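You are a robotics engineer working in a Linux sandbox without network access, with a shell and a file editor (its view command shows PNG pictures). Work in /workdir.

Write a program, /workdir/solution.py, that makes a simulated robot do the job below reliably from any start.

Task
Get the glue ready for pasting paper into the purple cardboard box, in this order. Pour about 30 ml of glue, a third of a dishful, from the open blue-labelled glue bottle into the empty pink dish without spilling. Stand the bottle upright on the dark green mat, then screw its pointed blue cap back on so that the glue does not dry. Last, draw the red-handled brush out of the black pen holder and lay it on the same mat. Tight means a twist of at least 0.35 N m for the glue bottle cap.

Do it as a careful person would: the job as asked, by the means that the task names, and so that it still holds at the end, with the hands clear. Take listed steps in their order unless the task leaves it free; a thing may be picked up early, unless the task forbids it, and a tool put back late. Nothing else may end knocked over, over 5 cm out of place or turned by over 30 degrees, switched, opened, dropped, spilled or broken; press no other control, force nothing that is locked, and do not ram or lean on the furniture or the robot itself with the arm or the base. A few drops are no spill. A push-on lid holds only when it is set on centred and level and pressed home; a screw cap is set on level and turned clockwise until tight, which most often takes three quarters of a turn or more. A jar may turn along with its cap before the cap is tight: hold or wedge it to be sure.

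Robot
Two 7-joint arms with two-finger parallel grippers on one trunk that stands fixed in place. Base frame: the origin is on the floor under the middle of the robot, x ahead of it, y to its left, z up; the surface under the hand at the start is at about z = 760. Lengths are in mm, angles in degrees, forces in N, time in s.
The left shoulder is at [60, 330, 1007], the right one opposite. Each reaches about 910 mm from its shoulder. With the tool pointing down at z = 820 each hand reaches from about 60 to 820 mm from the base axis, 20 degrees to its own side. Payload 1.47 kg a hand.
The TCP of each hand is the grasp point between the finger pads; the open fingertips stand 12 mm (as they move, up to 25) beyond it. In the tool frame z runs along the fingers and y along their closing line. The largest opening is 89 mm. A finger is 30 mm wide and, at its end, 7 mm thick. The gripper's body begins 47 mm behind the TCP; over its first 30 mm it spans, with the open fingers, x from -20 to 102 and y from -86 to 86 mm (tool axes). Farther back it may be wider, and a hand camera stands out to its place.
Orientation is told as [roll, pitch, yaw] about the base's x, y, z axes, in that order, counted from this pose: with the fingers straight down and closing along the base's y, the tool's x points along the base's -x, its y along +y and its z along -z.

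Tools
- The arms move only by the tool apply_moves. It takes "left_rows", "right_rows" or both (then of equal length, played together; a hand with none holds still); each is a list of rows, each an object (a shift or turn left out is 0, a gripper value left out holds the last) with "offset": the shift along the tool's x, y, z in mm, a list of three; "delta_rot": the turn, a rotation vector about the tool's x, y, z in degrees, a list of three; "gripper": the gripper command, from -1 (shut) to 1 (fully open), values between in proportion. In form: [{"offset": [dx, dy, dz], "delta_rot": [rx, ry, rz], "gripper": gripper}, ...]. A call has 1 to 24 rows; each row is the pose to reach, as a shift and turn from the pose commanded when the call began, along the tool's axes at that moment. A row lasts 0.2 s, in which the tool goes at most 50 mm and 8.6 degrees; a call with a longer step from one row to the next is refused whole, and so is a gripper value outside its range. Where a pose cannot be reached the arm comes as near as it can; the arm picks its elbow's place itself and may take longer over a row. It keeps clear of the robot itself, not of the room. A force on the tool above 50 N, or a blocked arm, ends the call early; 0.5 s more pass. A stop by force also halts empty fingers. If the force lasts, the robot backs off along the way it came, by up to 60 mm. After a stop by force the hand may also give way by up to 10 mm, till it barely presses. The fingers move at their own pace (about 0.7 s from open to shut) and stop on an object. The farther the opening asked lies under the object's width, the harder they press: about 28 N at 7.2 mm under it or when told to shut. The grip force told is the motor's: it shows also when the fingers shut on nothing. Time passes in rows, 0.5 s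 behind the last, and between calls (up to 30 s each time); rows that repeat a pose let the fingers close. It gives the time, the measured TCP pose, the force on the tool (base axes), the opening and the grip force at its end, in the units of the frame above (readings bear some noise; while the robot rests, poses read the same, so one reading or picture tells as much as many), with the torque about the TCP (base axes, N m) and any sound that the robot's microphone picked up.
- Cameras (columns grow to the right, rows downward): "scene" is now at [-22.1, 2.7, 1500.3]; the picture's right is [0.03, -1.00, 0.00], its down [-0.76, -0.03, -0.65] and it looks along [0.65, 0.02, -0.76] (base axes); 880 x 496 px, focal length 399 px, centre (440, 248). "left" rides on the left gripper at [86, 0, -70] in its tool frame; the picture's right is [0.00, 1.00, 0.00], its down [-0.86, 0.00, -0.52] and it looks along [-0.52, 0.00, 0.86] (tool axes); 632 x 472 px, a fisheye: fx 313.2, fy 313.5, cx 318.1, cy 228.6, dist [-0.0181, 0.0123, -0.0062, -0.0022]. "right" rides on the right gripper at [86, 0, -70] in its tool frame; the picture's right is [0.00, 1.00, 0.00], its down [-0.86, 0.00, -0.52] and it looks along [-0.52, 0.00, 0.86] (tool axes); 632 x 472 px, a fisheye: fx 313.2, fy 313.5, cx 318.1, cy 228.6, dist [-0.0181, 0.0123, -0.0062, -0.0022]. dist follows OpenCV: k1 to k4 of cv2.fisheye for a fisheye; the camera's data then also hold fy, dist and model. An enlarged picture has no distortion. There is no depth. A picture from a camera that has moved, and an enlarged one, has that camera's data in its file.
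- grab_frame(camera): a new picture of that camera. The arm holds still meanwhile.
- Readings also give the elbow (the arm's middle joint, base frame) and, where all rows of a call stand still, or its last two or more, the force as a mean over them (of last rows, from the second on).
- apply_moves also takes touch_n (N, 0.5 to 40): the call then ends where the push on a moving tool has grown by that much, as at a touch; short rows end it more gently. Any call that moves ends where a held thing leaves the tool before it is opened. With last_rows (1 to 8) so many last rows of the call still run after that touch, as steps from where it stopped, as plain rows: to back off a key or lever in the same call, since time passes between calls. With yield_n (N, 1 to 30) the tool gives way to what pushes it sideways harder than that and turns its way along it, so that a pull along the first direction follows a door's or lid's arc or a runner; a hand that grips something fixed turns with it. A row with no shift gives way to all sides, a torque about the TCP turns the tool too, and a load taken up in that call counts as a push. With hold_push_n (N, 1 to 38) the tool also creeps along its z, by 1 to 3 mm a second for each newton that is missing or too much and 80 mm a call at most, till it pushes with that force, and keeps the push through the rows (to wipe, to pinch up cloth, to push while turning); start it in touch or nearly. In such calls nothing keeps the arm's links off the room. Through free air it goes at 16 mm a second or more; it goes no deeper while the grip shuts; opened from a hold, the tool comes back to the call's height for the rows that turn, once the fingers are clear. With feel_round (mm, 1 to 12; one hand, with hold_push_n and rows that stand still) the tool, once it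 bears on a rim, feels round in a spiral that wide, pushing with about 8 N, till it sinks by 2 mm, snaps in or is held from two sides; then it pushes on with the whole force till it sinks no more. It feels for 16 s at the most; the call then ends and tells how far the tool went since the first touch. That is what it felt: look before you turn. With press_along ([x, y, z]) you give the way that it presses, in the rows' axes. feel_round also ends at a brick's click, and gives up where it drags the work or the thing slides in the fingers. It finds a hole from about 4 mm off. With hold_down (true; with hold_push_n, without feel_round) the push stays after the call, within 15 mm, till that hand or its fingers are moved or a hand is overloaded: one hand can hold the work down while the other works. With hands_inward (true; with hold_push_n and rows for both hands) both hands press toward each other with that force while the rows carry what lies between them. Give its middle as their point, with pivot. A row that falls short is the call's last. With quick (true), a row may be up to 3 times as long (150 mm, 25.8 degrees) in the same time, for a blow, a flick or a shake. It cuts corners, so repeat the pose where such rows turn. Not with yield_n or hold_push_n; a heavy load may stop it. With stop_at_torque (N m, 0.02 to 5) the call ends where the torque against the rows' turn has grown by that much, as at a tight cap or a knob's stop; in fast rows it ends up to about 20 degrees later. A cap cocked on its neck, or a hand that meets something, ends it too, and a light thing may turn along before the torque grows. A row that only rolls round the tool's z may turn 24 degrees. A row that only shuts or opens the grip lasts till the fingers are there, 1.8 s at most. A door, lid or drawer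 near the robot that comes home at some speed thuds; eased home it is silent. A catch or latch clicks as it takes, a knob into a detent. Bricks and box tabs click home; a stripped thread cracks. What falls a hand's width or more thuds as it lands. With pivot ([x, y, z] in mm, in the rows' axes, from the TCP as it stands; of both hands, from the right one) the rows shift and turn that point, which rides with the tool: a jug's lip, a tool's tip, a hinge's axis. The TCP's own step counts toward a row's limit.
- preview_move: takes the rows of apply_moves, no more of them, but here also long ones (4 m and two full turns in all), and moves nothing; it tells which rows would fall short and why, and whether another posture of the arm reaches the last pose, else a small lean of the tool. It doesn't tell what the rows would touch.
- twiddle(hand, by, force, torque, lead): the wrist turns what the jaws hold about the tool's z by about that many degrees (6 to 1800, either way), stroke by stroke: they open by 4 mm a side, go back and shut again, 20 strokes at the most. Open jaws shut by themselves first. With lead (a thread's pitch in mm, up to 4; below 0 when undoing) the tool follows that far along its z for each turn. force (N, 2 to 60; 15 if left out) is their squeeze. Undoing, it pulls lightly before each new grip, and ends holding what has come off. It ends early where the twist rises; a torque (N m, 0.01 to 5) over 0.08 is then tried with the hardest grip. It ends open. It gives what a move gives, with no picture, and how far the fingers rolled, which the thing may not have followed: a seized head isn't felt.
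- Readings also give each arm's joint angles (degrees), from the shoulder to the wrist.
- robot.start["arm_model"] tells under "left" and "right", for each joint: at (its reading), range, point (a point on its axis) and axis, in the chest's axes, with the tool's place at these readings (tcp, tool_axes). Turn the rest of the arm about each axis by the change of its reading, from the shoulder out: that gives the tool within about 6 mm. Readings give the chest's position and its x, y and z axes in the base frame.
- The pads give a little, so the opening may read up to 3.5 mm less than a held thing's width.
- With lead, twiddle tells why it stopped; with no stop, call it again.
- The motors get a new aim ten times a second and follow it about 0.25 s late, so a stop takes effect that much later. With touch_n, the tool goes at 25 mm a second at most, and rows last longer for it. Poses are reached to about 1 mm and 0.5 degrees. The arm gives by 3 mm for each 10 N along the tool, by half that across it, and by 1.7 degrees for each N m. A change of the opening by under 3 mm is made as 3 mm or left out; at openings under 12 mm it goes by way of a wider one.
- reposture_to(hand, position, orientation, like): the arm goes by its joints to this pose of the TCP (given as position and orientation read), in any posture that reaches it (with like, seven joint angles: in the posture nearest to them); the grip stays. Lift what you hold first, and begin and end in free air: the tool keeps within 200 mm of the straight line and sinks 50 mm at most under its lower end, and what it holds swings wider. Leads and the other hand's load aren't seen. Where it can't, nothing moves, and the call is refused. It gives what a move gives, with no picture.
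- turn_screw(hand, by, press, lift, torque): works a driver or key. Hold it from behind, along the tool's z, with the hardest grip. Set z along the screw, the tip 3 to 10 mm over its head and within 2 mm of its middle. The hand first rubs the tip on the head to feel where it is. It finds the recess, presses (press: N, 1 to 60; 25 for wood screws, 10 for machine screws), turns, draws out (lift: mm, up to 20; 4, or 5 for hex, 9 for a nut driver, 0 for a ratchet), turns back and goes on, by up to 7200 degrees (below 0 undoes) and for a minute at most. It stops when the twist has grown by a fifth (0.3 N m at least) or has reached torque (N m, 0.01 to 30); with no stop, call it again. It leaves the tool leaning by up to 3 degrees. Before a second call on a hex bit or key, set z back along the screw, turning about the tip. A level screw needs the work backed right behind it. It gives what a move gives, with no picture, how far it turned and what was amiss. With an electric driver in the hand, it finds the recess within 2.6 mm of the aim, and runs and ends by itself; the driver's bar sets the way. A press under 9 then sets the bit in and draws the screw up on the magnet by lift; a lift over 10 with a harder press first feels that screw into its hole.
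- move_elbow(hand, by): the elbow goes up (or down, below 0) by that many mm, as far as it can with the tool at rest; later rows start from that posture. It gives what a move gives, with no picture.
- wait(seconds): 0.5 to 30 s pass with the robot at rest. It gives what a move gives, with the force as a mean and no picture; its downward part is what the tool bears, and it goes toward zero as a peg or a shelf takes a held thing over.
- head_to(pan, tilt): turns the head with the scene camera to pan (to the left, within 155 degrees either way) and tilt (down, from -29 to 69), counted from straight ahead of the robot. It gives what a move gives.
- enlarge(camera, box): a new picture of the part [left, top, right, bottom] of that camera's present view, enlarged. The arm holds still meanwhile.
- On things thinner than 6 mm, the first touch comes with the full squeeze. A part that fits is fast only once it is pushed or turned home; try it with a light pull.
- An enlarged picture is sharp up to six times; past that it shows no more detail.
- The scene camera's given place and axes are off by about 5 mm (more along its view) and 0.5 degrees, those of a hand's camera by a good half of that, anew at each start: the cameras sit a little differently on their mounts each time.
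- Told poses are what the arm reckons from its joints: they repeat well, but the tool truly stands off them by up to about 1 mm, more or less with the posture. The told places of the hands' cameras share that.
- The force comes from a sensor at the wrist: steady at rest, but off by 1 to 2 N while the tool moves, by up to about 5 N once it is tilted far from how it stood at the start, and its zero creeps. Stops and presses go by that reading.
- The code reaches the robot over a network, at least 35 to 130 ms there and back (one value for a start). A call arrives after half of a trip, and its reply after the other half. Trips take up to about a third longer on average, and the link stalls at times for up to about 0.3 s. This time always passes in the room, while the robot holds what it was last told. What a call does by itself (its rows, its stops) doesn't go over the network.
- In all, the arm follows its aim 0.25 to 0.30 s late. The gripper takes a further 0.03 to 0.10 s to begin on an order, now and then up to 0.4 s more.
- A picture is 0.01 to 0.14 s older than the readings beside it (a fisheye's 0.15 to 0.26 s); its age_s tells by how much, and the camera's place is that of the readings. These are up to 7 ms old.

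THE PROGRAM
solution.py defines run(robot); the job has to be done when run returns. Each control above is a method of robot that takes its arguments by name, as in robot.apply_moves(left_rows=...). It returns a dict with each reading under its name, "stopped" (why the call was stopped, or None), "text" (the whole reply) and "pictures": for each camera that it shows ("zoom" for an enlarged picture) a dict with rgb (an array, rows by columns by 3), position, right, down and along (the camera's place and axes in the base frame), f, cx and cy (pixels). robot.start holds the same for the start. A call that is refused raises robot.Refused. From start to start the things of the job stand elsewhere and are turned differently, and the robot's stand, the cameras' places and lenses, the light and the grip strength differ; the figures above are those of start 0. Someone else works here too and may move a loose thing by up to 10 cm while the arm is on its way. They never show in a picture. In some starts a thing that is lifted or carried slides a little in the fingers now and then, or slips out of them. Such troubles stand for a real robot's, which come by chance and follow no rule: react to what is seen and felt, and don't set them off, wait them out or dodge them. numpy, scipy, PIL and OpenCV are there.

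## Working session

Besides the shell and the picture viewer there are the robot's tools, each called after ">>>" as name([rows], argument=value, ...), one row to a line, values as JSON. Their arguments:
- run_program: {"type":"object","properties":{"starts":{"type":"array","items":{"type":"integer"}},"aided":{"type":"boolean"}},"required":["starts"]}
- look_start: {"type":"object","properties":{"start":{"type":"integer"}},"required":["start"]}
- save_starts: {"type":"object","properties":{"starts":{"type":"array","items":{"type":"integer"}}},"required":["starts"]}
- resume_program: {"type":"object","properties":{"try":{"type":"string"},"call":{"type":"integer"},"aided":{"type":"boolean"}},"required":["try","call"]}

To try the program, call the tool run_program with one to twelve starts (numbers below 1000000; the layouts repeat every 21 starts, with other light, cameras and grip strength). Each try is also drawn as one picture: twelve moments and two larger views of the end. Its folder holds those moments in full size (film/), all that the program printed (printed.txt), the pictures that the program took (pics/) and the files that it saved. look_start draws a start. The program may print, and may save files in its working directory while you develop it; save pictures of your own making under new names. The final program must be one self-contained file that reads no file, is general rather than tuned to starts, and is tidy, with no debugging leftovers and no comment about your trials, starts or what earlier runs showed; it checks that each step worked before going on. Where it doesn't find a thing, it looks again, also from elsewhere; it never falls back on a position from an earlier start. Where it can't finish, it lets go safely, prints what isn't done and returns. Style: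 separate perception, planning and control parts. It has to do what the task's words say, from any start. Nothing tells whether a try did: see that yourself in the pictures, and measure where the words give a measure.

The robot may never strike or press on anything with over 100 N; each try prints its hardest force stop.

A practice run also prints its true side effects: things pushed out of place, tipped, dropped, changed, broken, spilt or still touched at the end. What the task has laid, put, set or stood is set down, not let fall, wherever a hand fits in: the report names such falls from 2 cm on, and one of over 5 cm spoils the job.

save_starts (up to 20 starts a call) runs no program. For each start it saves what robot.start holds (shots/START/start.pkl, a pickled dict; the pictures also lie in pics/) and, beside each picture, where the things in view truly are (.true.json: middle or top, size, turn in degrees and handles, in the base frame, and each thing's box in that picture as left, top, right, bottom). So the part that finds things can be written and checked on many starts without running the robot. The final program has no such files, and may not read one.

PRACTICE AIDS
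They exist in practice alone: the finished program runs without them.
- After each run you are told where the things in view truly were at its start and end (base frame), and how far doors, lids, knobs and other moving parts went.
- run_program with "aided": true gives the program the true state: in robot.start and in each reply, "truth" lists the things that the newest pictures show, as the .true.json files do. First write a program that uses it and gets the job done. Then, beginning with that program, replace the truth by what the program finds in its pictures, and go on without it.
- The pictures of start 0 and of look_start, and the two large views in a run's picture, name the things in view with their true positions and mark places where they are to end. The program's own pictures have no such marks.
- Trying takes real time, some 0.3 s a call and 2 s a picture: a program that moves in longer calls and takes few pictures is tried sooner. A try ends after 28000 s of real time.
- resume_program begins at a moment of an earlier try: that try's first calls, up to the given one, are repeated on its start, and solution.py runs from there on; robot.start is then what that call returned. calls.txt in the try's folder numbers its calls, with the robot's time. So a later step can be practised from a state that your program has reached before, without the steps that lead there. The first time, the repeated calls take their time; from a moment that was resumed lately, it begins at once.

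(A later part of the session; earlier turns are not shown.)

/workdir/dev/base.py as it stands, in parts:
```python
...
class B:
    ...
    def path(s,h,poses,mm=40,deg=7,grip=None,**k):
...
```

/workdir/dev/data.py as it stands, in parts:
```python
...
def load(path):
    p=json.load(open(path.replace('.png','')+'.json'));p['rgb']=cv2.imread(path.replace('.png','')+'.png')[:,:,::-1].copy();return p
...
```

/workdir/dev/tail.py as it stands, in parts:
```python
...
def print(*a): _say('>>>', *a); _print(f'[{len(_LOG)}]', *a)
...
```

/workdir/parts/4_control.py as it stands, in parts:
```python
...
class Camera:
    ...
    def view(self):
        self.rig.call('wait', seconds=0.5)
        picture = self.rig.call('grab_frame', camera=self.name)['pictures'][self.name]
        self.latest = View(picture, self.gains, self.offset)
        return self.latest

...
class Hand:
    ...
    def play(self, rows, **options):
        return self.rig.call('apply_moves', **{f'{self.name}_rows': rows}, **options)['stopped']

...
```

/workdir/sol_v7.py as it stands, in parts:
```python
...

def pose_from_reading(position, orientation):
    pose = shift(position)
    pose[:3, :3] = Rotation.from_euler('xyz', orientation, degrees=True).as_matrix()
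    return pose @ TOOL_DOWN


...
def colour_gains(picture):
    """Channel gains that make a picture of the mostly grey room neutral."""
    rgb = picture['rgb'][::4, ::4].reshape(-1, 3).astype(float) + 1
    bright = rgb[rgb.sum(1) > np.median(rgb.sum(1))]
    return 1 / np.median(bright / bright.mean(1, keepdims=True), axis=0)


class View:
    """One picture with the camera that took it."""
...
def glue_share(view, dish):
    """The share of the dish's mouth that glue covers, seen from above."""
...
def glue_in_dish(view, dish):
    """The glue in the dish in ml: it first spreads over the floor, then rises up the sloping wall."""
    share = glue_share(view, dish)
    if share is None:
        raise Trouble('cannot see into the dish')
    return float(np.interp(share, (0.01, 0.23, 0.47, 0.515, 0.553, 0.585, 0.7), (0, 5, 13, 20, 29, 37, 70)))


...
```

```bash
cd /workdir; ls runs/035_start254/pics | wc -l; ls runs/035_start254/pics | grep png | head -100 | tr '\n' ' '; echo; ls runs/035_start252/pics | grep png | tr '\n' ' ' ; awk '{print $1,$2,$4}' runs/035_start254/calls.txt | sed -n 1,260p | tr '\n' ';' | sed 's/apply_moves/M/g;s/grab_frame/G/g;s/enlarge/E/g;s/wait/w/g'
```

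```text
1664
000_left.png 000_right.png 000_scene.png 003_left.png 007_left.png 010_right.png 014_right.png 017_scene.png 018_zoom.png 019_zoom.png 020_zoom.png 025_left.png 026_zoom.png 030_left.png 036_left.png 041_left.png 044_left.png 049_left.png 052_left.png 053_zoom.png 064_left.png 066_left.png 067_zoom.png 079_left.png 081_left.png 082_zoom.png 092_left.png 095_left.png 096_zoom.png 1001_right.png 1003_right.png 1004_zoom.png 1012_right.png 1014_right.png 1015_zoom.png 1023_right.png 1025_right.png 1026_zoom.png 1034_right.png 1036_right.png 1037_zoom.png 1046_right.png 1048_right.png 1049_zoom.png 1057_right.png 1059_right.png 1060_zoom.png 1069_right.png 106_left.png 1072_right.png 1075_right.png 1083_scene.png 1084_zoom.png 1085_zoom.png 1086_zoom.png 108_left.png 1091_scene.png 1092_zoom.png 1093_zoom.png 1094_zoom.png 1098_right.png 1099_zoom.png 109_zoom.png 1102_right.png 1103_zoom.png 1108_right.png 1112_right.png 1114_right.png 1118_right.png 1120_right.png 1121_zoom.png 1129_right.png 1131_right.png 1132_zoom.png 1140_right.png 1142_right.png 1143_zoom.png 1152_right.png 1154_right.png 1155_zoom.png 1163_right.png 1165_right.png 1166_zoom.png 1174_right.png 1176_right.png 1177_zoom.png 1185_right.png 1187_right.png 1188_zoom.png 1196_right.png 1198_right.png 1199_zoom.png 119_left.png 1208_right.png 1210_right.png 1211_zoom.png 1219_right.png 1221_right.png 1222_zoom.png 122_left.png 
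000_left.png 000_right.png 000_scene.png 003_left.png 007_left.png 010_right.png 014_right.png 017_scene.png 018_zoom.png 019_zoom.png 020_zoom.png 025_left.png 026_zoom.png 030_left.png 036_left.png 041_left.png 043_left.png 048_left.png 050_left.png 051_zoom.png 063_left.png 065_left.png 066_zoom.png 078_left.png 080_left.png 081_zoom.png 091_left.png 094_left.png 095_zoom.png 098_left.png 102_left.png 105_left.png 115_scene.png 116_zoom.png 117_zoom.png 118_zoom.png 121_scene.png 122_zoom.png 123_zoom.png 124_zoom.png 129_left.png 130_zoom.png 133_left.png 134_zoom.png 140_left.png 142_zoom.png 151_scene.png 152_zoom.png 153_zoom.png 154_zoom.png 155_zoom.png 160_scene.png 161_zoom.png 162_zoom.png 163_zoom.png 164_zoom.png 169_scene.png 170_zoom.png 171_zoom.png 172_zoom.png 173_zoom.png 178_scene.png 179_zoom.png 180_zoom.png 181_zoom.png 182_zoom.png 187_scene.png 188_zoom.png 189_zoom.png 190_zoom.png 191_zoom.png 196_scene.png 197_zoom.png 198_zoom.png 199_zoom.png 200_zoom.png 205_scene.png 206_zoom.png 207_zoom.png 208_zoom.png 209_zoom.png 214_scene.png 215_zoom.png 216_zoom.png 217_zoom.png 218_zoom.png 223_scene.png 224_zoom.png 225_zoom.png 226_zoom.png 227_zoom.png 232_scene.png 233_zoom.png 234_zoom.png 235_zoom.png 236_zoom.png 241_scene.png 242_zoom.png 243_zoom.png 244_zoom.png 245_zoom.png 250_scene.png 251_zoom.png 252_zoom.png 253_zoom.png 254_zoom.png 1 0.8 M;2 1.9 w;3 2.0 G;4 4.6 reposture_to;5 5.7 w;6 5.8 G;7 7.1 M;8 8.2 w;9 8.3 G;10 16.0 reposture_to;11 17.1 w;12 17.2 G;13 19.1 head_to;14 20.1 w;15 20.2 G;16 21.3 E;17 21.9 E;18 22.4 E;19 38.6 M;20 41.3 reposture_to;21 42.4 w;22 42.5 G;23 43.1 E;24 45.7 M;25 46.8 w;26 46.9 G;27 49.7 M;28 52.3 w;29 54.1 M;30 55.2 w;31 55.3 G;32 57.8 M;33 60.4 w;34 61.5 w;35 61.6 G;36 63.7 w;37 63.8 G;38 70.3 M;39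 72.1 M;40 73.3 w;41 73.4 G;42 75.3 w;43 75.4 G;44 75.8 E;45 78.5 M;46 84.2 w;47 86.4 M;48 90.0 w;49 91.0 M;50 95.7 w;51 96.8 w;52 96.9 G;53 98.6 w;54 98.7 G;55 99.0 E;56 101.6 M;57 107.2 w;58 109.5 M;59 113.1 w;60 114.1 M;61 118.7 w;62 119.8 w;63 119.9 G;64 121.6 w;65 121.7 G;66 122.0 E;67 124.7 M;68 130.2 w;69 132.5 M;70 136.1 w;71 137.1 M;72 141.7 w;73 142.8 w;74 142.9 G;75 144.8 w;76 144.9 G;77 145.2 E;78 147.9 M;79 153.5 w;80 155.7 M;81 159.3 w;82 160.5 M;83 165.1 w;84 166.2 w;85 166.3 G;86 167.8 w;87 167.9 G;88 168.2 E;89 170.9 M;90 176.5 w;91 178.7 M;92 182.3 w;93 183.3 M;94 188.0 w;95 189.1 w;96 189.2 G;97 192.7 M;98 193.8 w;99 193.9 G;100 198.7 M;101 199.8 w;102 199.9 G;103 201.4 M;104 202.5 w;105 202.6 G;106 204.1 M;107 207.3 M;108 208.5 M;109 211.9 M;110 215.2 reposture_to;111 216.3 head_to;112 217.4 w;113 217.5 G;114 218.7 E;115 219.2 E;116 219.7 E;117 220.7 M;118 221.5 M;119 222.6 head_to;120 223.7 w;121 223.8 G;122 224.5 E;123 225.1 E;124 225.6 E;125 239.1 M;126 242.6 reposture_to;127 243.7 w;128 243.8 G;129 244.2 E;130 246.0 M;131 247.1 w;132 247.2 G;133 247.6 E;134 249.4 M;135 252.1 w;136 253.8 M;137 254.9 w;138 255.0 G;139 256.6 M;140 259.2 w;141 260.3 w;142 260.4 G;143 261.8 w;144 261.9 G;145 267.1 M;146 270.1 M;147 271.2 w;148 271.3 G;149 272.9 w;150 273.0 G;151 273.2 E;152 275.1 M;153 280.7 w;154 282.2 M;155 285.8 w;156 286.8 M;157 291.4 w;158 292.5 w;159 292.6 G;160 294.4 w;161 294.4 G;162 294.7 E;163 296.6 M;164 302.2 w;165 303.6 M;166 307.3 w;167 308.3 M;168 312.9 w;169 314.0 w;170 314.1 G;171 315.6 w;172 315.6 G;173 315.9 E;174 317.8 M;175 323.4 w;176 324.9 M;177 328.4 w;178 329.5 M;179 334.1 w;180 335.2 w;181 335.3 G;182 337.0 w;183 337.1 G;184 337.4 E;185 339.2 M;186 344.8 w;187 346.3 M;188 349.9 w;189 350.9 M;190 355.5 w;191 356.6 w;192 356.7 G;193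 358.3 w;194 358.4 G;195 358.6 E;196 360.5 M;197 366.1 w;198 367.5 M;199 371.1 w;200 372.2 M;201 376.8 w;202 377.9 w;203 378.0 G;204 379.7 w;205 379.8 G;206 380.0 E;207 381.9 M;208 387.5 w;209 388.9 M;210 392.5 w;211 393.6 M;212 398.2 w;213 399.3 w;214 399.4 G;215 400.9 w;216 401.0 G;217 401.3 E;218 403.2 M;219 408.8 w;220 410.2 M;221 413.8 w;222 414.8 M;223 419.4 w;224 420.6 w;225 420.7 G;226 422.1 w;227 422.2 G;228 422.4 E;229 424.3 M;230 429.9 w;231 431.3 M;232 434.9 w;233 435.9 M;234 440.5 w;235 441.6 w;236 441.8 G;237 443.1 w;238 443.2 G;239 443.4 E;240 445.4 M;241 451.0 w;242 452.4 M;243 456.0 w;244 457.0 M;245 461.6 w;246 462.7 w;247 462.8 G;248 464.2 w;249 464.3 G;250 464.6 E;251 466.4 M;252 472.1 w;253 473.6 M;254 477.3 w;255 478.3 M;256 482.9 w;257 484.0 w;258 484.2 G;259 485.6 w;260 485.7 G;
```

```bash
cd /workdir; cat > dev/t51.py <<'E'
import json, cv2, numpy as np, importlib.util, sys, glob, os
np.set_printoptions(precision=2,suppress=True,linewidth=200)
spec=importlib.util.spec_from_file_location('s','sol_v7.py'); s=importlib.util.module_from_spec(spec); spec.loader.exec_module(s)
d='runs/035_start254/pics/'
def pic(n):
    p=json.load(open(d+n+'.json')); p['rgb']=cv2.imread(d+n+'.png')[...,::-1]; p['position']=np.array(p['position']); return p
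names=sorted([os.path.basename(f)[:-4] for f in glob.glob(d+'*.png')],key=lambda n:int(n.split('_')[0]))
dish=np.array([240,110,760.]); tiles=[]
for a,n in zip(names,names[1:]):
    if not n.endswith('zoom') or a.split('_')[1] not in('left','right'): continue
    g=s.colour_gains(pic('000_'+a.split('_')[1])); p=pic(n)
    if np.linalg.norm(p['position'][:2]-dish[:2])>200: continue
    v=s.View(p,g); sh=s.glue_share(v,dish)
    if sh is None: print(n,None); continue
    t=cv2.resize(cv2.imread(d+n+'.png'),(230,230)); cv2.putText(t,f'{n[:-5]} {a.split("_")[1][0]} {sh:.3f} {s.glue_in_dish(v,dish):.0f}',(2,18),0,.55,(0,255,255),2); tiles.append(t)
    if len(tiles)==32: break
cv2.imwrite('view/d254.png',np.vstack([np.hstack(tiles[i:i+8]) for i in range(0,32,8)]))
E
python3 dev/t51.py; python3 - <<'E'
import cv2, numpy as np
d='/workdir/runs/035_start252/pics/'
a=[cv2.imread(d+n+'.png') for n in ['140_left','142_zoom','151_scene','152_zoom','153_zoom','154_zoom','155_zoom']]
a=[cv2.resize(x,(int(400*x.shape[1]/x.shape[0]),400)) for x in a]
r1=np.hstack(a[:3]); r2=np.hstack(a[3:]); w=max(r1.shape[1],r2.shape[1])
cv2.imwrite('/workdir/view/c252.png',np.vstack([np.pad(r,((0,0),(0,w-r.shape[1]),(0,0))) for r in (r1,r2)]))
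E
```

```text
(no output)
```

View /workdir/view/d254.png

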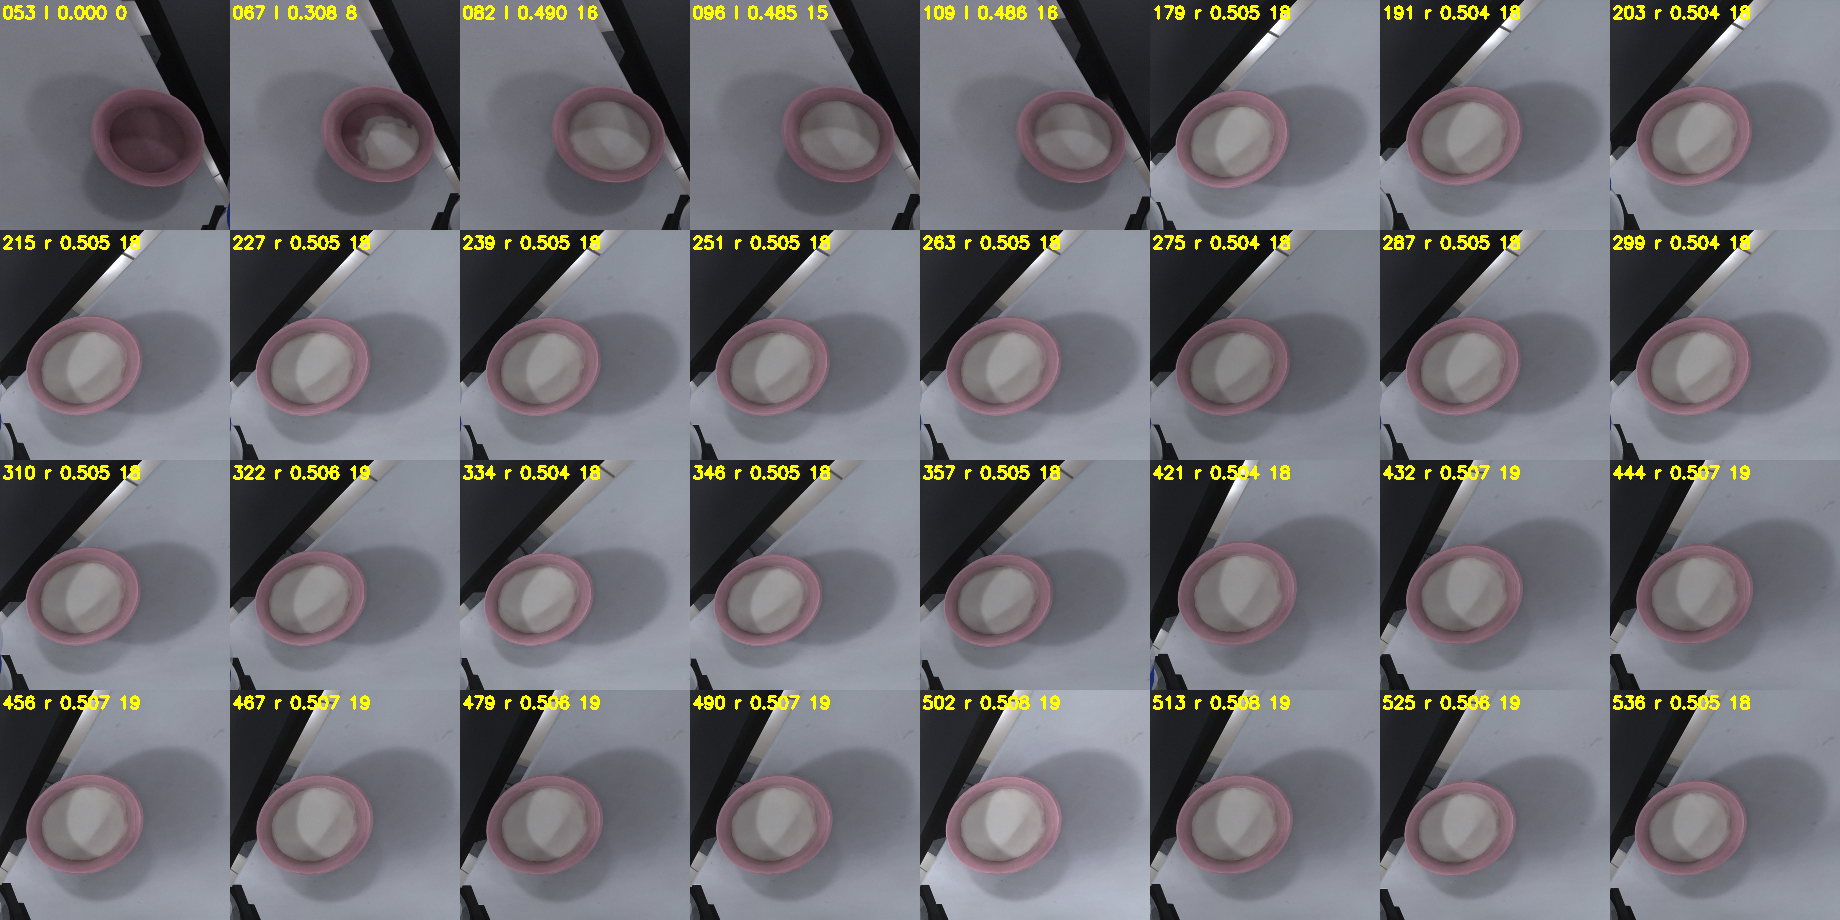

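View /workdir/view/c252.png

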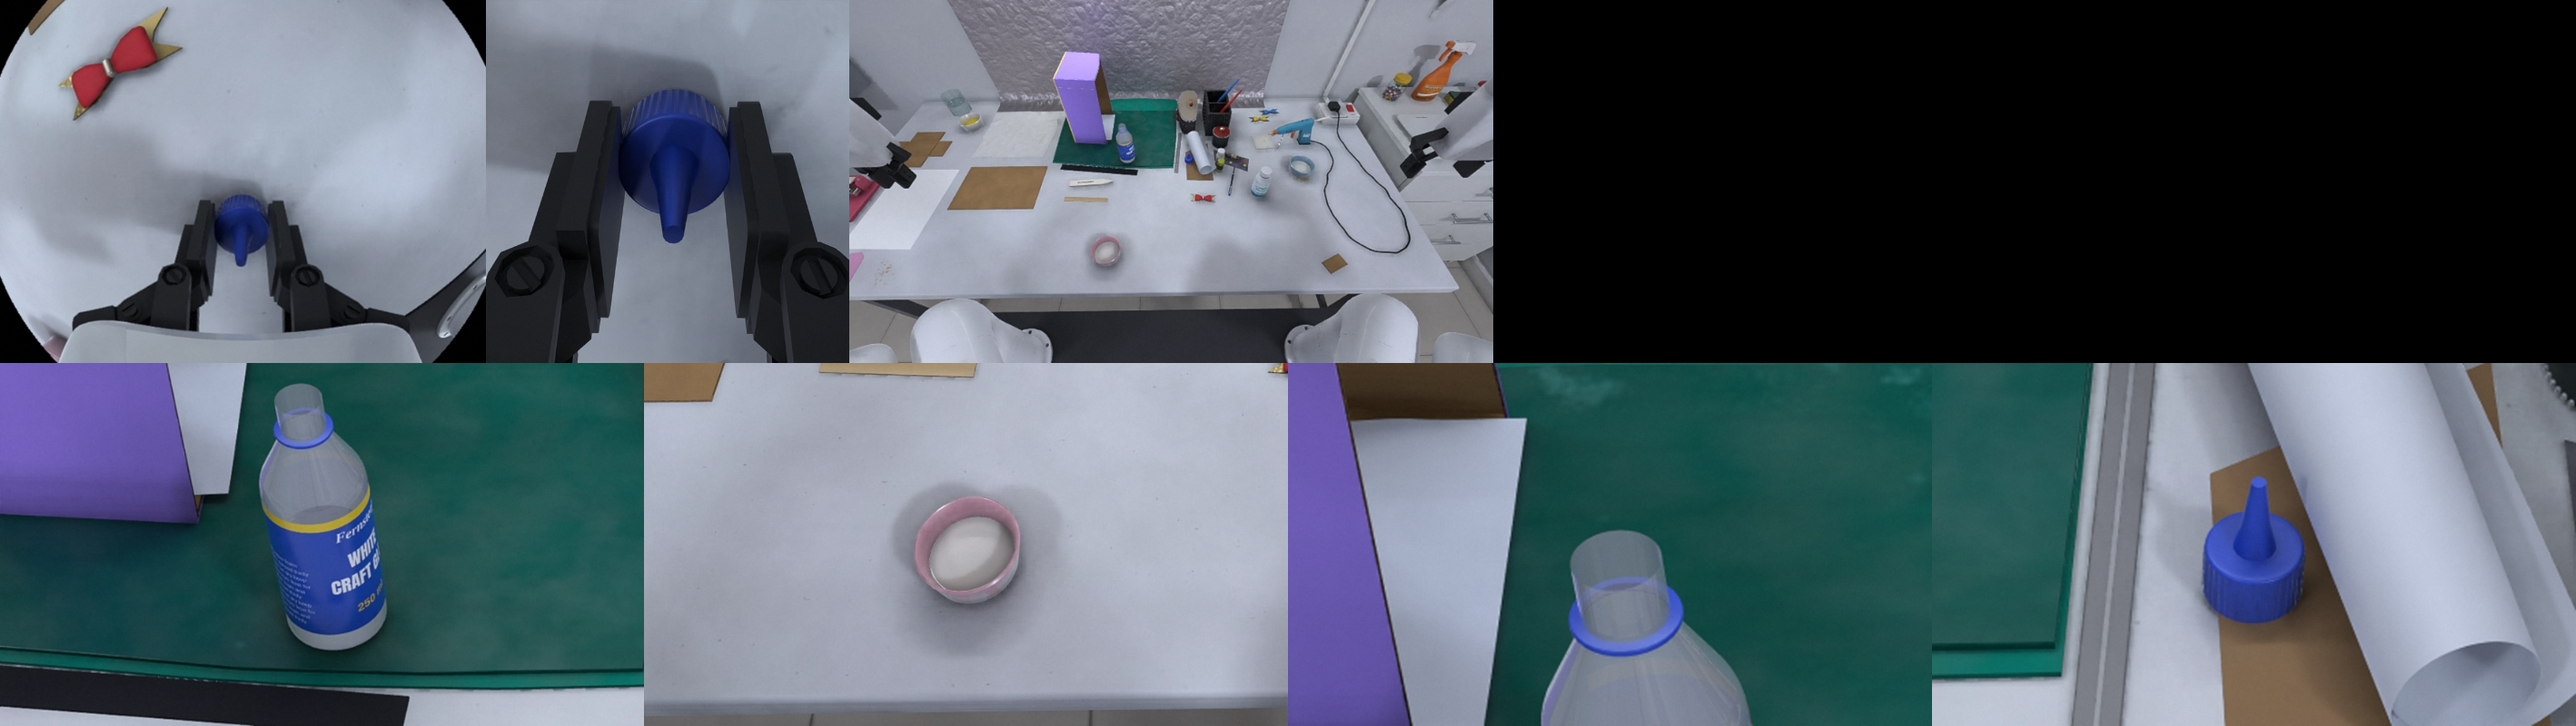

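```bash
cd /workdir; cat > dev/t52.py <<'E'
import json, cv2, numpy as np, importlib.util, sys, glob, os
np.set_printoptions(precision=1,suppress=True,linewidth=200)
spec=importlib.util.spec_from_file_location('s','sol_v7.py'); s=importlib.util.module_from_spec(spec); spec.loader.exec_module(s)
d='runs/035_start254/pics/'
names=sorted([os.path.basename(f)[:-4] for f in glob.glob(d+'*.png')],key=lambda n:int(n.split('_')[0]))
hand=[n for n in names if n.endswith(('left','right'))]
print(hand[:50])
pick=['036_left','049_left','064_left','079_left','092_left','106_left','119_left','122_left']+[n for n in hand if int(n.split('_')[0])>150][:8]
t=[]
for n in pick:
    x=cv2.resize(cv2.imread(d+n+'.png'),(474,354)); cv2.putText(x,n,(2,18),0,.6,(0,255,255),2); t.append(x)
cv2.imwrite('view/h254.png',np.vstack([np.hstack(t[i:i+4]) for i in range(0,16,4)]))
E
python3 dev/t52.py; grep -n "def fit_held" -A32 parts/2_perception.py; grep -n "HELD_RING\|HELD_CAP" parts/2_perception.py; grep -n "class Shape" -A40 parts/2_perception.py;  grep -n "def likeness" -A25 parts/2_perception.py
```

```text
['000_left', '000_right', '003_left', '007_left', '010_right', '014_right', '025_left', '030_left', '036_left', '041_left', '044_left', '049_left', '052_left', '064_left', '066_left', '079_left', '081_left', '092_left', '095_left', '106_left', '108_left', '119_left', '122_left', '126_left', '129_left', '154_right', '158_right', '165_right', '169_right', '171_right', '176_right', '178_right', '188_right', '190_right', '200_right', '202_right', '212_right', '214_right', '224_right', '226_right', '236_right', '238_right', '248_right', '250_right', '260_right', '262_right', '272_right', '274_right', '284_right', '286_right']
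218:def fit_held(view, shape, tool, hold):
219-    """The best fit, in the tool's frame, of a thing that may have slid or swung between the pads."""
220-    def moved(change):
221-        return shift(0.4 * change[0] * Y) @ turn(Y, 0.5 * change[1]) @ hold @ shift(change[2] * Z)
222-
223-    change, score = climb(lambda change: likeness(view, shape, tool @ moved(change)), (2, 7, 3), 4.0, 0.3, starts=3)
224-    return Sighting(moved(change), score)
225-
226-
227-def mount_offset(view, tool):
228-    """How far a hand's camera sits from its told place, along its own axes, and how clearly that shows.
229-
230-    It is the offset at which the outline of the dark, open fingers has the most contrast.
231-    """
232-    light = cv2.GaussianBlur(np.log(view.rgb.max(2) + 10), (0, 0), 0.8)
233-    outline = np.concatenate([np.linspace(start, end, int(np.linalg.norm(end - start)), endpoint=False)
234-                              for start, end in zip(FINGER_OUTLINE, FINGER_OUTLINE[1:])])
235-    points = place(tool, [outline, outline[::-1] * [1, -1, 1]])
236-
237-    def contrast(offset):
238-        pixels = view.project(points - offset @ view.axes)
239-        outward = 1.5 * unit(np.gradient(pixels, axis=1)) @ [[0, 1], [-1, 0]]
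240-        outside, inside = (cv2.remap(light, np.float32(pixels + side * outward), None, cv2.INTER_LINEAR)
241-                           for side in (1, -1))
242-        return float(np.mean(outside - inside))
243-
244-    return climb(contrast, (6, 6, 10), 1.25, 0.1, starts=5)
245-
246-
247-def within_reach(point):
248-    return 170 < point[0] < 960 and abs(point[1]) < 560
249-
250-
33:HELD_RING = RING._replace(cones=((128, 14, 131, 14, 1), (131, 11, 148, 11, 0)), least_score=0.75)
34:HELD_CAP = CAP._replace(least_score=0.5)
35:HELD_CAP_ON = CAP_ON._replace(least_score=0.5)
132:def likeness(view, shape, pose):
133-    """How well the shape, drawn at a pose, covers its colour and no more: 1 at best."""
134-    cones = np.array(shape.cones, float)
135-    ends = cones[:, :4].reshape(-1, 2, 2, 1, 1)
136-    outlines = view.project(place(pose, ends[:, :, 0] * Z + ends[:, :, 1] * CIRCLE)).reshape(len(cones), -1, 2)
137-    border = max(2.5, 5 * view.scale(pose[:3, 3]))
138-    low = np.clip(outlines.min((0, 1)) - border, 0, view.size).astype(int)
139-    high = np.clip(outlines.max((0, 1)) + border + 2, 0, view.size).astype(int)
140-    if np.any(high - low < 3):
141-        return -1.0
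142-    fine = max(1, int(160 / max(high - low)))
143-    paint = view.paint(shape.colour)[low[1]:high[1], low[0]:high[0]]
144-    paint = cv2.resize(paint, None, fx=fine, fy=fine)
145-    hulls = [cv2.convexHull(np.int32(((outline - low + 0.5) * fine - 0.5) * 16)) for outline in outlines]
146-    canvas = np.zeros(paint.shape, np.int8)
147-    cv2.polylines(canvas, hulls, True, -1, int(2 * border * fine), shift=4)
148-    eye = (view.origin - pose[:3, 3]) @ pose[:3, 2]
149-    for i in np.argsort(-np.abs(cones[:, [0, 2]].mean(1) - eye)):
150-        cv2.fillConvexPoly(canvas, hulls[i], int(cones[i, 4]), shift=4)
151-
152-    def share(part):
153-        pixels = paint[canvas == part]
154-        return float(pixels.mean()) if pixels.size > 5 else 0.0
155-
156-    return np.mean([share(part) for part in set(cones[:, 4]) if part > 0]) - 1.5 * share(-1)
157-
```

View /workdir/view/h254.png

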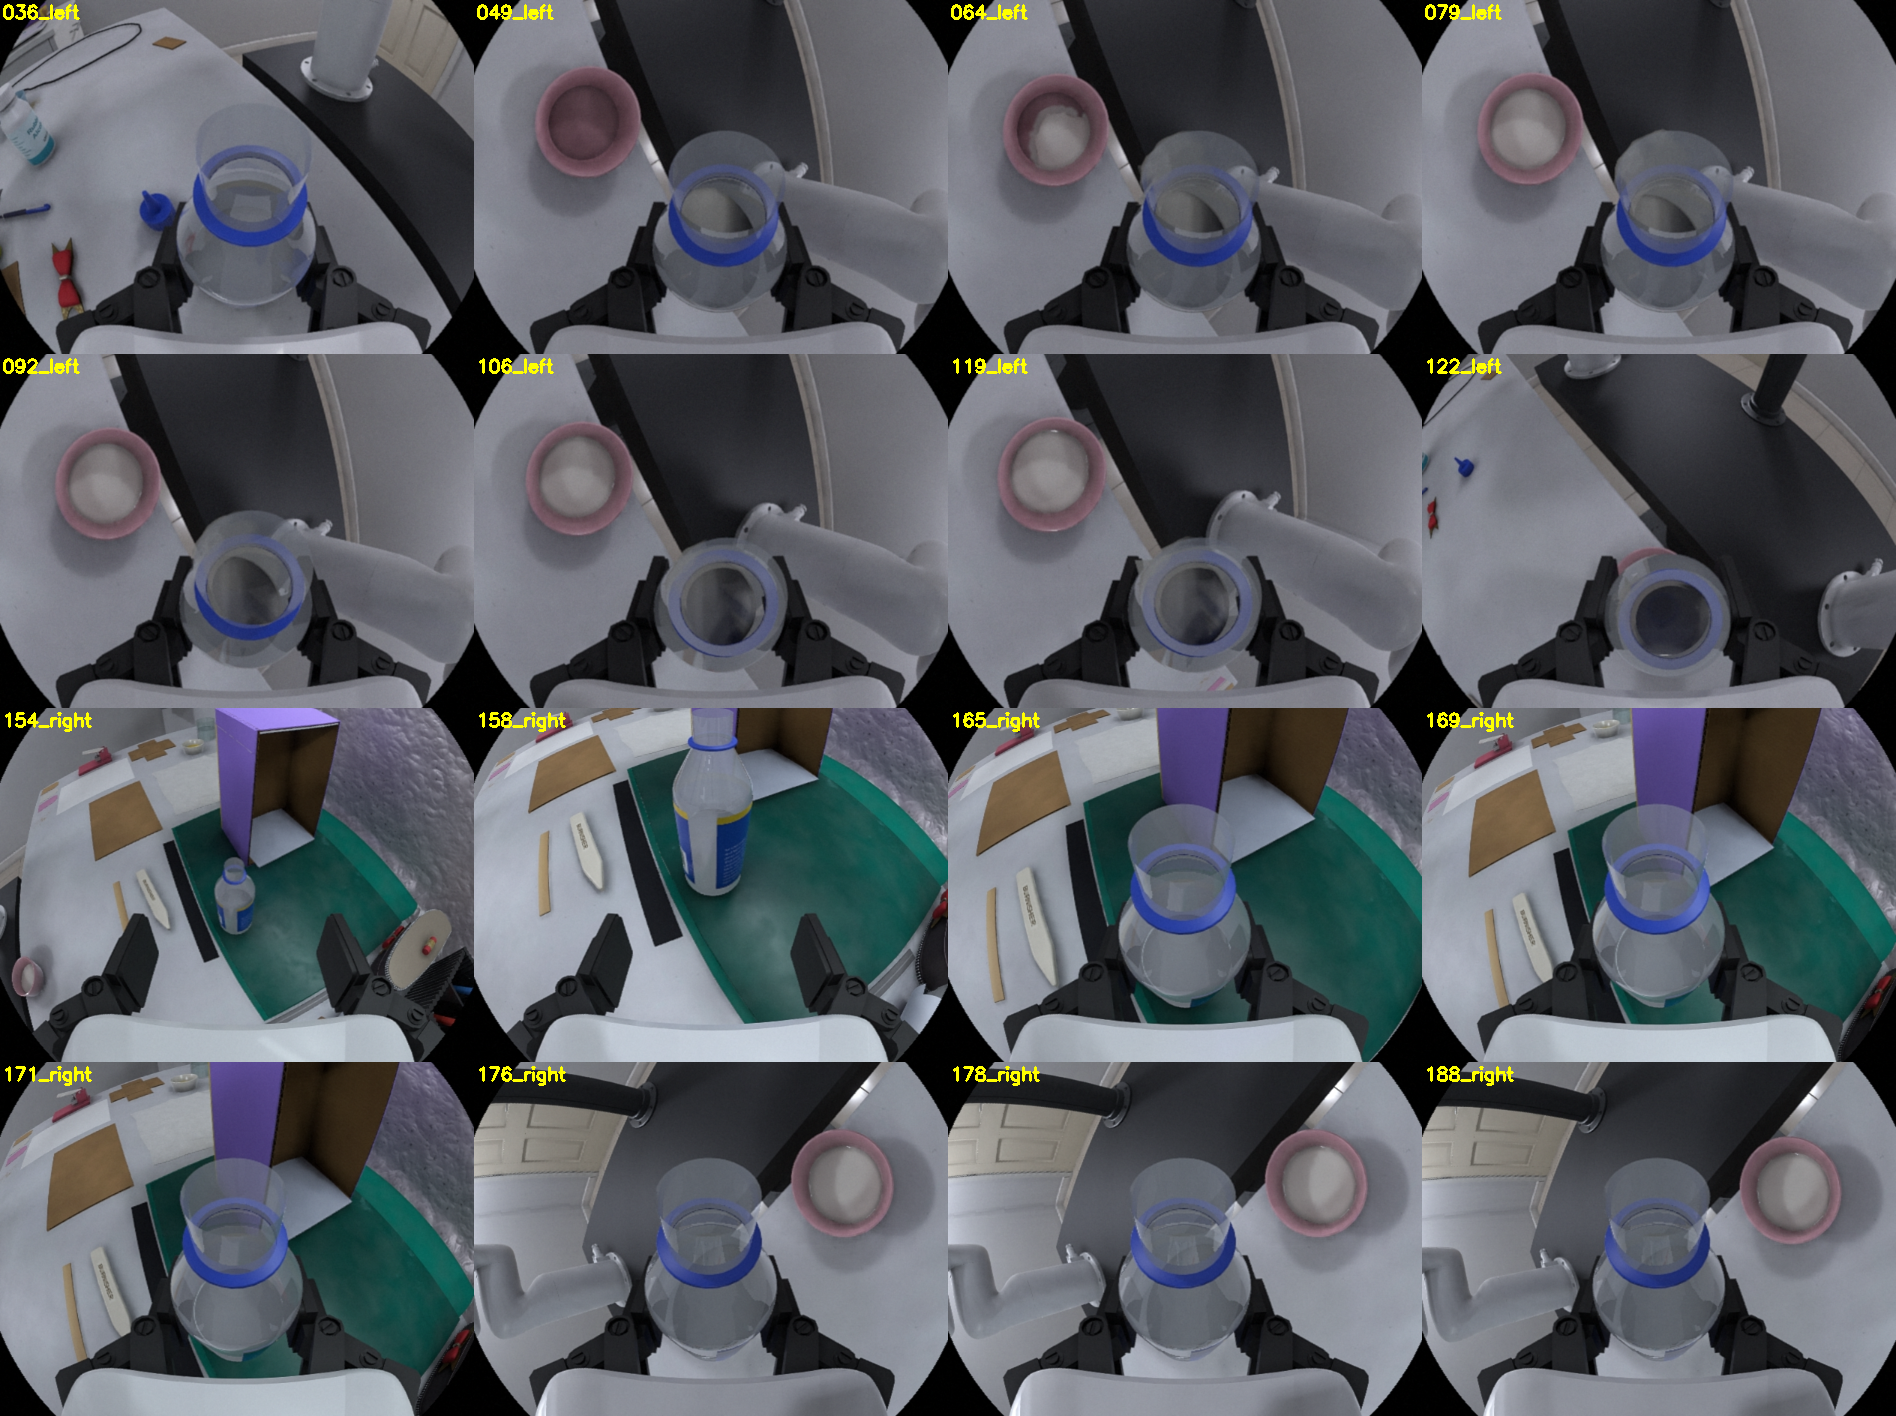

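```bash
cd /workdir; sed -n '/^Portion = /,/^def first_tilt/p;/^def cap_grip/,/^def steadying/p' parts/3_planning.py; sed -n 8,36p parts/2_perception.py; sed -n '/^class Scene/,/def brush_in_place/p' parts/3_planning.py; sed -n 20,30p parts/1_head.py
```

```text
Portion = namedtuple('Portion', 'tilt hold onto')    # onto so many ml


def first_tilt(weight):
def cap_grip(foot, heading):
    """The pose that takes the cap by its ribbed skirt."""
    return aim(foot + 12.6 * Z, heading, CAP_LEAN, 180) @ shift(-18 * Z)


NOMINAL_CAP_HOLD = np.linalg.inv(cap_grip(np.zeros(3), 0))


def over_mouth(bottle, heading, height, hold=NOMINAL_CAP_HOLD):
    """The pose that has the cap's foot at a height above the bottle's mouth."""
    return shift(bottle + (BOTTLE_HEIGHT + height) * Z) @ turn(Z, heading) @ np.linalg.inv(hold)


def neck_approach(bottle, heading, hold=NOMINAL_CAP_HOLD):
    """Poses that bring the cap over the bottle, to where the hand's camera sees the neck past it."""
    return [drawn_back(over_mouth(bottle, heading, 60, hold), distance) for distance in (55, 12)]


def carrying(grip, bottle):
    """Poses that lift the cap and keep it low until it has to rise before the bottle."""
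    ahead = (bottle - grip[:3, 3]) * [1, 1, 0]
    spare, lifted = np.linalg.norm(ahead) - 220, raised(grip, 55)
    return [lifted, shift(spare * unit(ahead)) @ lifted if spare > 0 else raised(grip, 210)]


def screwing(pose, axis, angle):
    """Poses that turn a cap clockwise about an upright axis and follow its thread down."""
    return [raised(turn_about(axis, Z, -part) @ pose, -part * THREAD_PITCH / 360)
            for part in np.linspace(0, angle, int(angle / 4) + 2)[1:]]


def add_screwing(ways, scene, others):
    """Extend ways that hold the cap by carrying it to the bottle and turning it there."""
    bottle, balls = scene.feet[BOTTLE.name], gripper_balls(38)
    facing = round(azimuth(bottle - ways.arm.points[0]))
    ways.branch([facing + (offset if facing < 0 else -offset) for offset in (10, 20)])
    ways.go(lambda *choices: neck_approach(bottle, choices[-1]), balls, Obstacles(scene.blocks([CAP.name]), others))
    turns = ((STROKE / 2, 10), (STROKE / 2, -12), (-STROKE / 2, -12), (0, -12), (0, 60))
    return ways.go(lambda *choices: [over_mouth(bottle, choices[-1] + angle, height) for angle, height in turns],
                   balls, Obstacles(scene.blocks([CAP.name, BOTTLE.name]), others))


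def plan_cap(arm, posture, scene, others):
    """A plan to look at the cap, take it from above and screw it on."""
    foot, balls = scene.feet[CAP.name], gripper_balls(60)
    around = Obstacles(scene.blocks([CAP.name]), others)

    def corners(heading):
        grip = cap_grip(foot, heading)
        return [raised(grip, 55), raised(grip, 12), *carrying(grip, scene.feet[BOTTLE.name])]

    ways = Ways.leaping(arm, posture, range(-180, 180, 15), lambda heading: raised(cap_grip(foot, heading), 200),
                        balls, around)
    return add_screwing(ways.go(corners, balls, around), scene, others).best()


def plan_tightening(arm, posture, scene, others):
    """A plan to screw down a cap that is on the bottle already."""
    ways = Ways.leaping(arm, posture, [0], lambda heading: neck_approach(scene.feet[BOTTLE.name], heading)[0],
                        gripper_balls(60), Obstacles(scene.blocks([CAP.name]), others))
    return add_screwing(ways, scene, others).best()


# Ways to take a stray cap: the tool's heading from the nozzle's side, its lean and roll, and by how
# much it then turns the cap up. Those without a turn only fetch the cap to where there is more room.
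Pickup = namedtuple('Pickup', 'heading lean roll righting')
FALLEN_PICKUPS = (Pickup(0, 32, 0, 90), Pickup(0, 56, 180, 90), Pickup(0, 0, 0, 0), Pickup(0, 0, 180, 0))
UPRIGHT_PICKUPS = tuple(Pickup(heading, CAP_LEAN, 180, 0) for heading in range(-180, 180, 20))


def stray_cap_grip(scene, pickup):
    """The pose that takes a stray cap by its skirt."""
    skirt, heading = place(scene.cap, SKIRT_MIDDLE * Z), azimuth(-scene.cap[:3, 2]) + pickup.heading
    grip = aim(skirt, heading, pickup.lean, pickup.roll) @ shift(-14 * Z)
    return on_fingertips(grip, scene.feet[CAP.name][2] + 2.5)


def fetching(scene, pickup, spot, spin):
    """Poses that lift the stray cap, turn it toward upright and bring it to a spot."""
    grip, skirt = stray_cap_grip(scene, pickup), place(scene.cap, SKIRT_MIDDLE * Z)

    def on_the_way(part, height):
        turned = turn(Z, part * spin) @ turn(np.cross(scene.cap[:3, 2], Z) + 1e-6 * X, part * pickup.righting)
        return on_fingertips(shift(skirt + part * (spot - skirt)) @ turned @ shift(-skirt) @ grip, spot[2] + height)

    return [raised(grip, 55), on_the_way(0.5, 60), on_the_way(1, 55), on_the_way(1, 12)]


def plan_fetching_cap(arm, posture, scene, spot, others):
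    """A plan to take a cap that has fallen over or stands too close to something, and stand it on a spot."""
    balls, around = gripper_balls(50), Obstacles(scene.blocks([CAP.name]), others)
    ways = Ways.leaping(arm, posture, FALLEN_PICKUPS if scene.cap_is_fallen() else UPRIGHT_PICKUPS,
                        lambda pickup: raised(stray_cap_grip(scene, pickup), 150), balls, around)
    ways.travel += [0 if pickup.righting else 2500 for pickup, in ways.choices]
    ways.go(lambda pickup: [raised(stray_cap_grip(scene, pickup), 5)], balls, around)
    ways.branch(range(-210, 211, 30))
    return ways.go(lambda pickup, spin: fetching(scene, pickup, spot, spin), balls, around).best()


def screwing_body(arm, posture, bottle, heading):
    """The balls that an arm over the bottle takes up in the course of a stroke."""
    goals = np.array([over_mouth(bottle, heading + angle, -13) for angle in (-STROKE / 2, 0, STROKE / 2)])
    postures, _, _ = arm.solve(np.tile(posture, (len(goals), 1)), goals, 10)
    return np.vstack([arm.body(posture, 38) for posture in postures])


def stepping_back(grip):
    """Poses that take the steadying hand out from under the other one."""
    near = drawn_back(grip @ shift(-40 * Z), 45)
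    return [near, raised(drawn_back(near, 70), 90)]


def steadying(foot, heading):
    'pink': ((0.13, 0.60), (-0.10, 0.22)),
    'red': ((0.55, 3.0), (-0.60, 0.40)),
    'green': ((-4.0, -0.42), (-0.50, 0.0)),
    'purple': ((0.08, 0.45), (0.30, 1.0)),
    'teal': ((-1.2, -0.22), (0.02, 0.24)),
}

# Round things as stacked cones (height, radius, height, radius, part). Parts above 0 bear
# the thing's colour, part 0 may or may not, and part -1 does not.
Shape = namedtuple('Shape', 'name colour cones middle size least_score')
BOTTLE = Shape('glue bottle', 'blue', (
    (0, 25, 11, 26, -1), (12, 26, 87, 26, 1), (88, 26, 99, 25.5, -1), (99, 25.5, 126, 11.5, -1),
    (128, 14, 131, 14, 2), (131, 10.5, 148, 10.5, 0)), 50, 52, 0.35)
CAP = Shape('cap', 'blue', (
    (0, 13.9, 15.8, 13.8, 1), (17, 5.5, 41.8, 1.8, 2)), 14, 28, 0.72)
DISH = Shape('dish', 'pink', (
    (0, 30, 33, 39, -1), (34, 40, 35, 40, 1), (35.1, 34, 35.2, 34, 0)), 35, 80, 0.45)
RING = Shape('neck ring', 'blue', (
    (128.7, 13.7, 130.3, 13.7, 1), (130.4, 11.5, 130.5, 11.5, 0)), 130, 28, 0.35)
CAP_ON = Shape('cap on the bottle', 'blue', (
    (128, 14, 135, 14, 0), (136, 13.9, 151.8, 13.8, 1), (153, 5.5, 177.8, 1.8, 2)), 150, 28, 0.7)
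BYSTANDER = Shape('small bottle', 'teal', (
    (6, 23, 34, 23, 1), (36, 23, 80, 23, -1), (80, 23, 110, 15, -1)), 20, 46, 0.1)

# The same things as a hand's camera sees them between its fingers; the neck hides half of its ring.
HELD_RING = RING._replace(cones=((128, 14, 131, 14, 1), (131, 11, 148, 11, 0)), least_score=0.75)
HELD_CAP = CAP._replace(least_score=0.5)
HELD_CAP_ON = CAP_ON._replace(least_score=0.5)

class Scene:
    """What has been seen on the table, and the room that it takes."""

    def __init__(self):
        self.mat = None
        self.box_front = None
        self.bystanders = []
        self.feet = {}
        self.bottle_top = RING      # or CAP_ON
        self.cap = None             # its pose, while it is loose
        self.brush = None

    def note(self, shape, pose):
        self.feet[shape.name] = self.grounded(pose[:3, 3])
        if shape is CAP:
            self.cap = pose

    def cap_is_fallen(self):
        return self.cap is not None and self.cap[2, 2] < 0.5

    def bottle_in_place(self):
        return apart(self.feet[BOTTLE.name], place(self.mat, BOTTLE_SPOT)) < 30

    def brush_in_place(self):
NECK_RADIUS = 11.0
CAP_HEIGHT = 42.0
CAP_RADIUS = 14.0
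SKIRT_MIDDLE = 8.0      # of the cap's ribbed part, from its foot
DISH_HEIGHT = 35.0
DISH_RADIUS = 40.0
BRUSH_LENGTH = 198.0


class Trouble(Exception):
    """A step did not work out; the message says how."""
```

```bash
cd /workdir; python3 - <<'E'
import cv2, numpy as np
a=[cv2.imread(f'runs/035_start{n}/film.png')[:600] for n in (249,250)]
cv2.imwrite('view/f249.png',np.vstack(a))
E
cat dev/faults.py | head -70
```

```text
_KEYS={54:(360.4, -154.6, 1101.6),55:(413.1, -207.1, 1075.8),56:(410.6, -212.7, 1097.8),57:(427.8, -176.4, 1053.7),58:(353.3, -169.0, 1110.7),59:(340.7, -193.0, 1143.2),
60:(380.8, -262.7, 1058.7),61:(393.2, -244.4, 1052.7),62:(415.5, -202.0, 1091.3),63:(419.6, -195.1, 1040.3),64:(366.2, -138.7, 1102.8),65:(382.8, -259.7, 1065.8)}
_FAULTS={54:[],55:[],57:[('cap',5)],58:[],63:[],65:[('cap',21)],56:[],59:[],60:[],61:[],62:[],64:[]}
_F=[];_HELD=[None,0]
def _once(k):
    if k in _F: _F.remove(k);print('FAULT',k);return True
_shut=Hand.shut_on
def _sh(s,n,w): _shut(s,n,w);_HELD[:]=[n,0]
Hand.shut_on=_sh
_play=Hand.play
def _pl(s,rows,**o):
    if 'offset' in rows[0] and not o:
        for f in _F:
            if f[0]==_HELD[0] and _HELD[1]+len(rows)>f[1]:
                i=max(0,f[1]-_HELD[1]-2);_once(f);rows=[dict(r) for r in rows[:i+3]];rows[i]['gripper']=(s.opening+9)/44.4-1
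                _play(s,rows);_play(s,[{'gripper':-1.0}]);return 'the held thing left the tool'
        _HELD[1]+=len(rows)
    elif 'gripper' in rows[0]: _HELD[0]=None
    return _play(s,rows,**o)
Hand.play=_pl
_loc=Job.locate
def _lo(s,c,v,shape):
    r=_loc(s,c,v,shape)
    if r and (shape is not CAP or s.poured>=ENOUGH and s.head.offset.any()) and _once('fake '+shape.name): s.scene.feet[shape.name]=s.scene.feet[shape.name]+[50,70,0]
    return r
Job.locate=_lo
_fmc=find_mat_corner
def find_mat_corner(v,m): return _fmc(v,m)+(np.array([10,-50,0]) if _once('spot') else 0)
_st=Job.steady_bottle
def _s(s,*a):
    _st(s,*a)
    if _once('steady'): raise Trouble('test')
Job.steady_bottle=_s
_ti=Job.tighten
def _t(s,*a):
    if _once('tighten'): raise Trouble('test')
    _ti(s,*a)
Job.tighten=_t
_fn=Job.find_neck
_NK=[0]
def _f(s,h):
    r=_fn(s,h);_NK[0]+=1
    return r+[5,-4,0] if _NK[0]==4 and _once('seat') else r
Job.find_neck=_f
_run2=run
def run(robot):
    p=np.array(robot.start['right_position']);k=min(_KEYS,key=lambda k:np.linalg.norm(p-_KEYS[k]));_F[:]=_FAULTS[k] if np.linalg.norm(p-_KEYS[k])<1 else [];_run2(robot)
```

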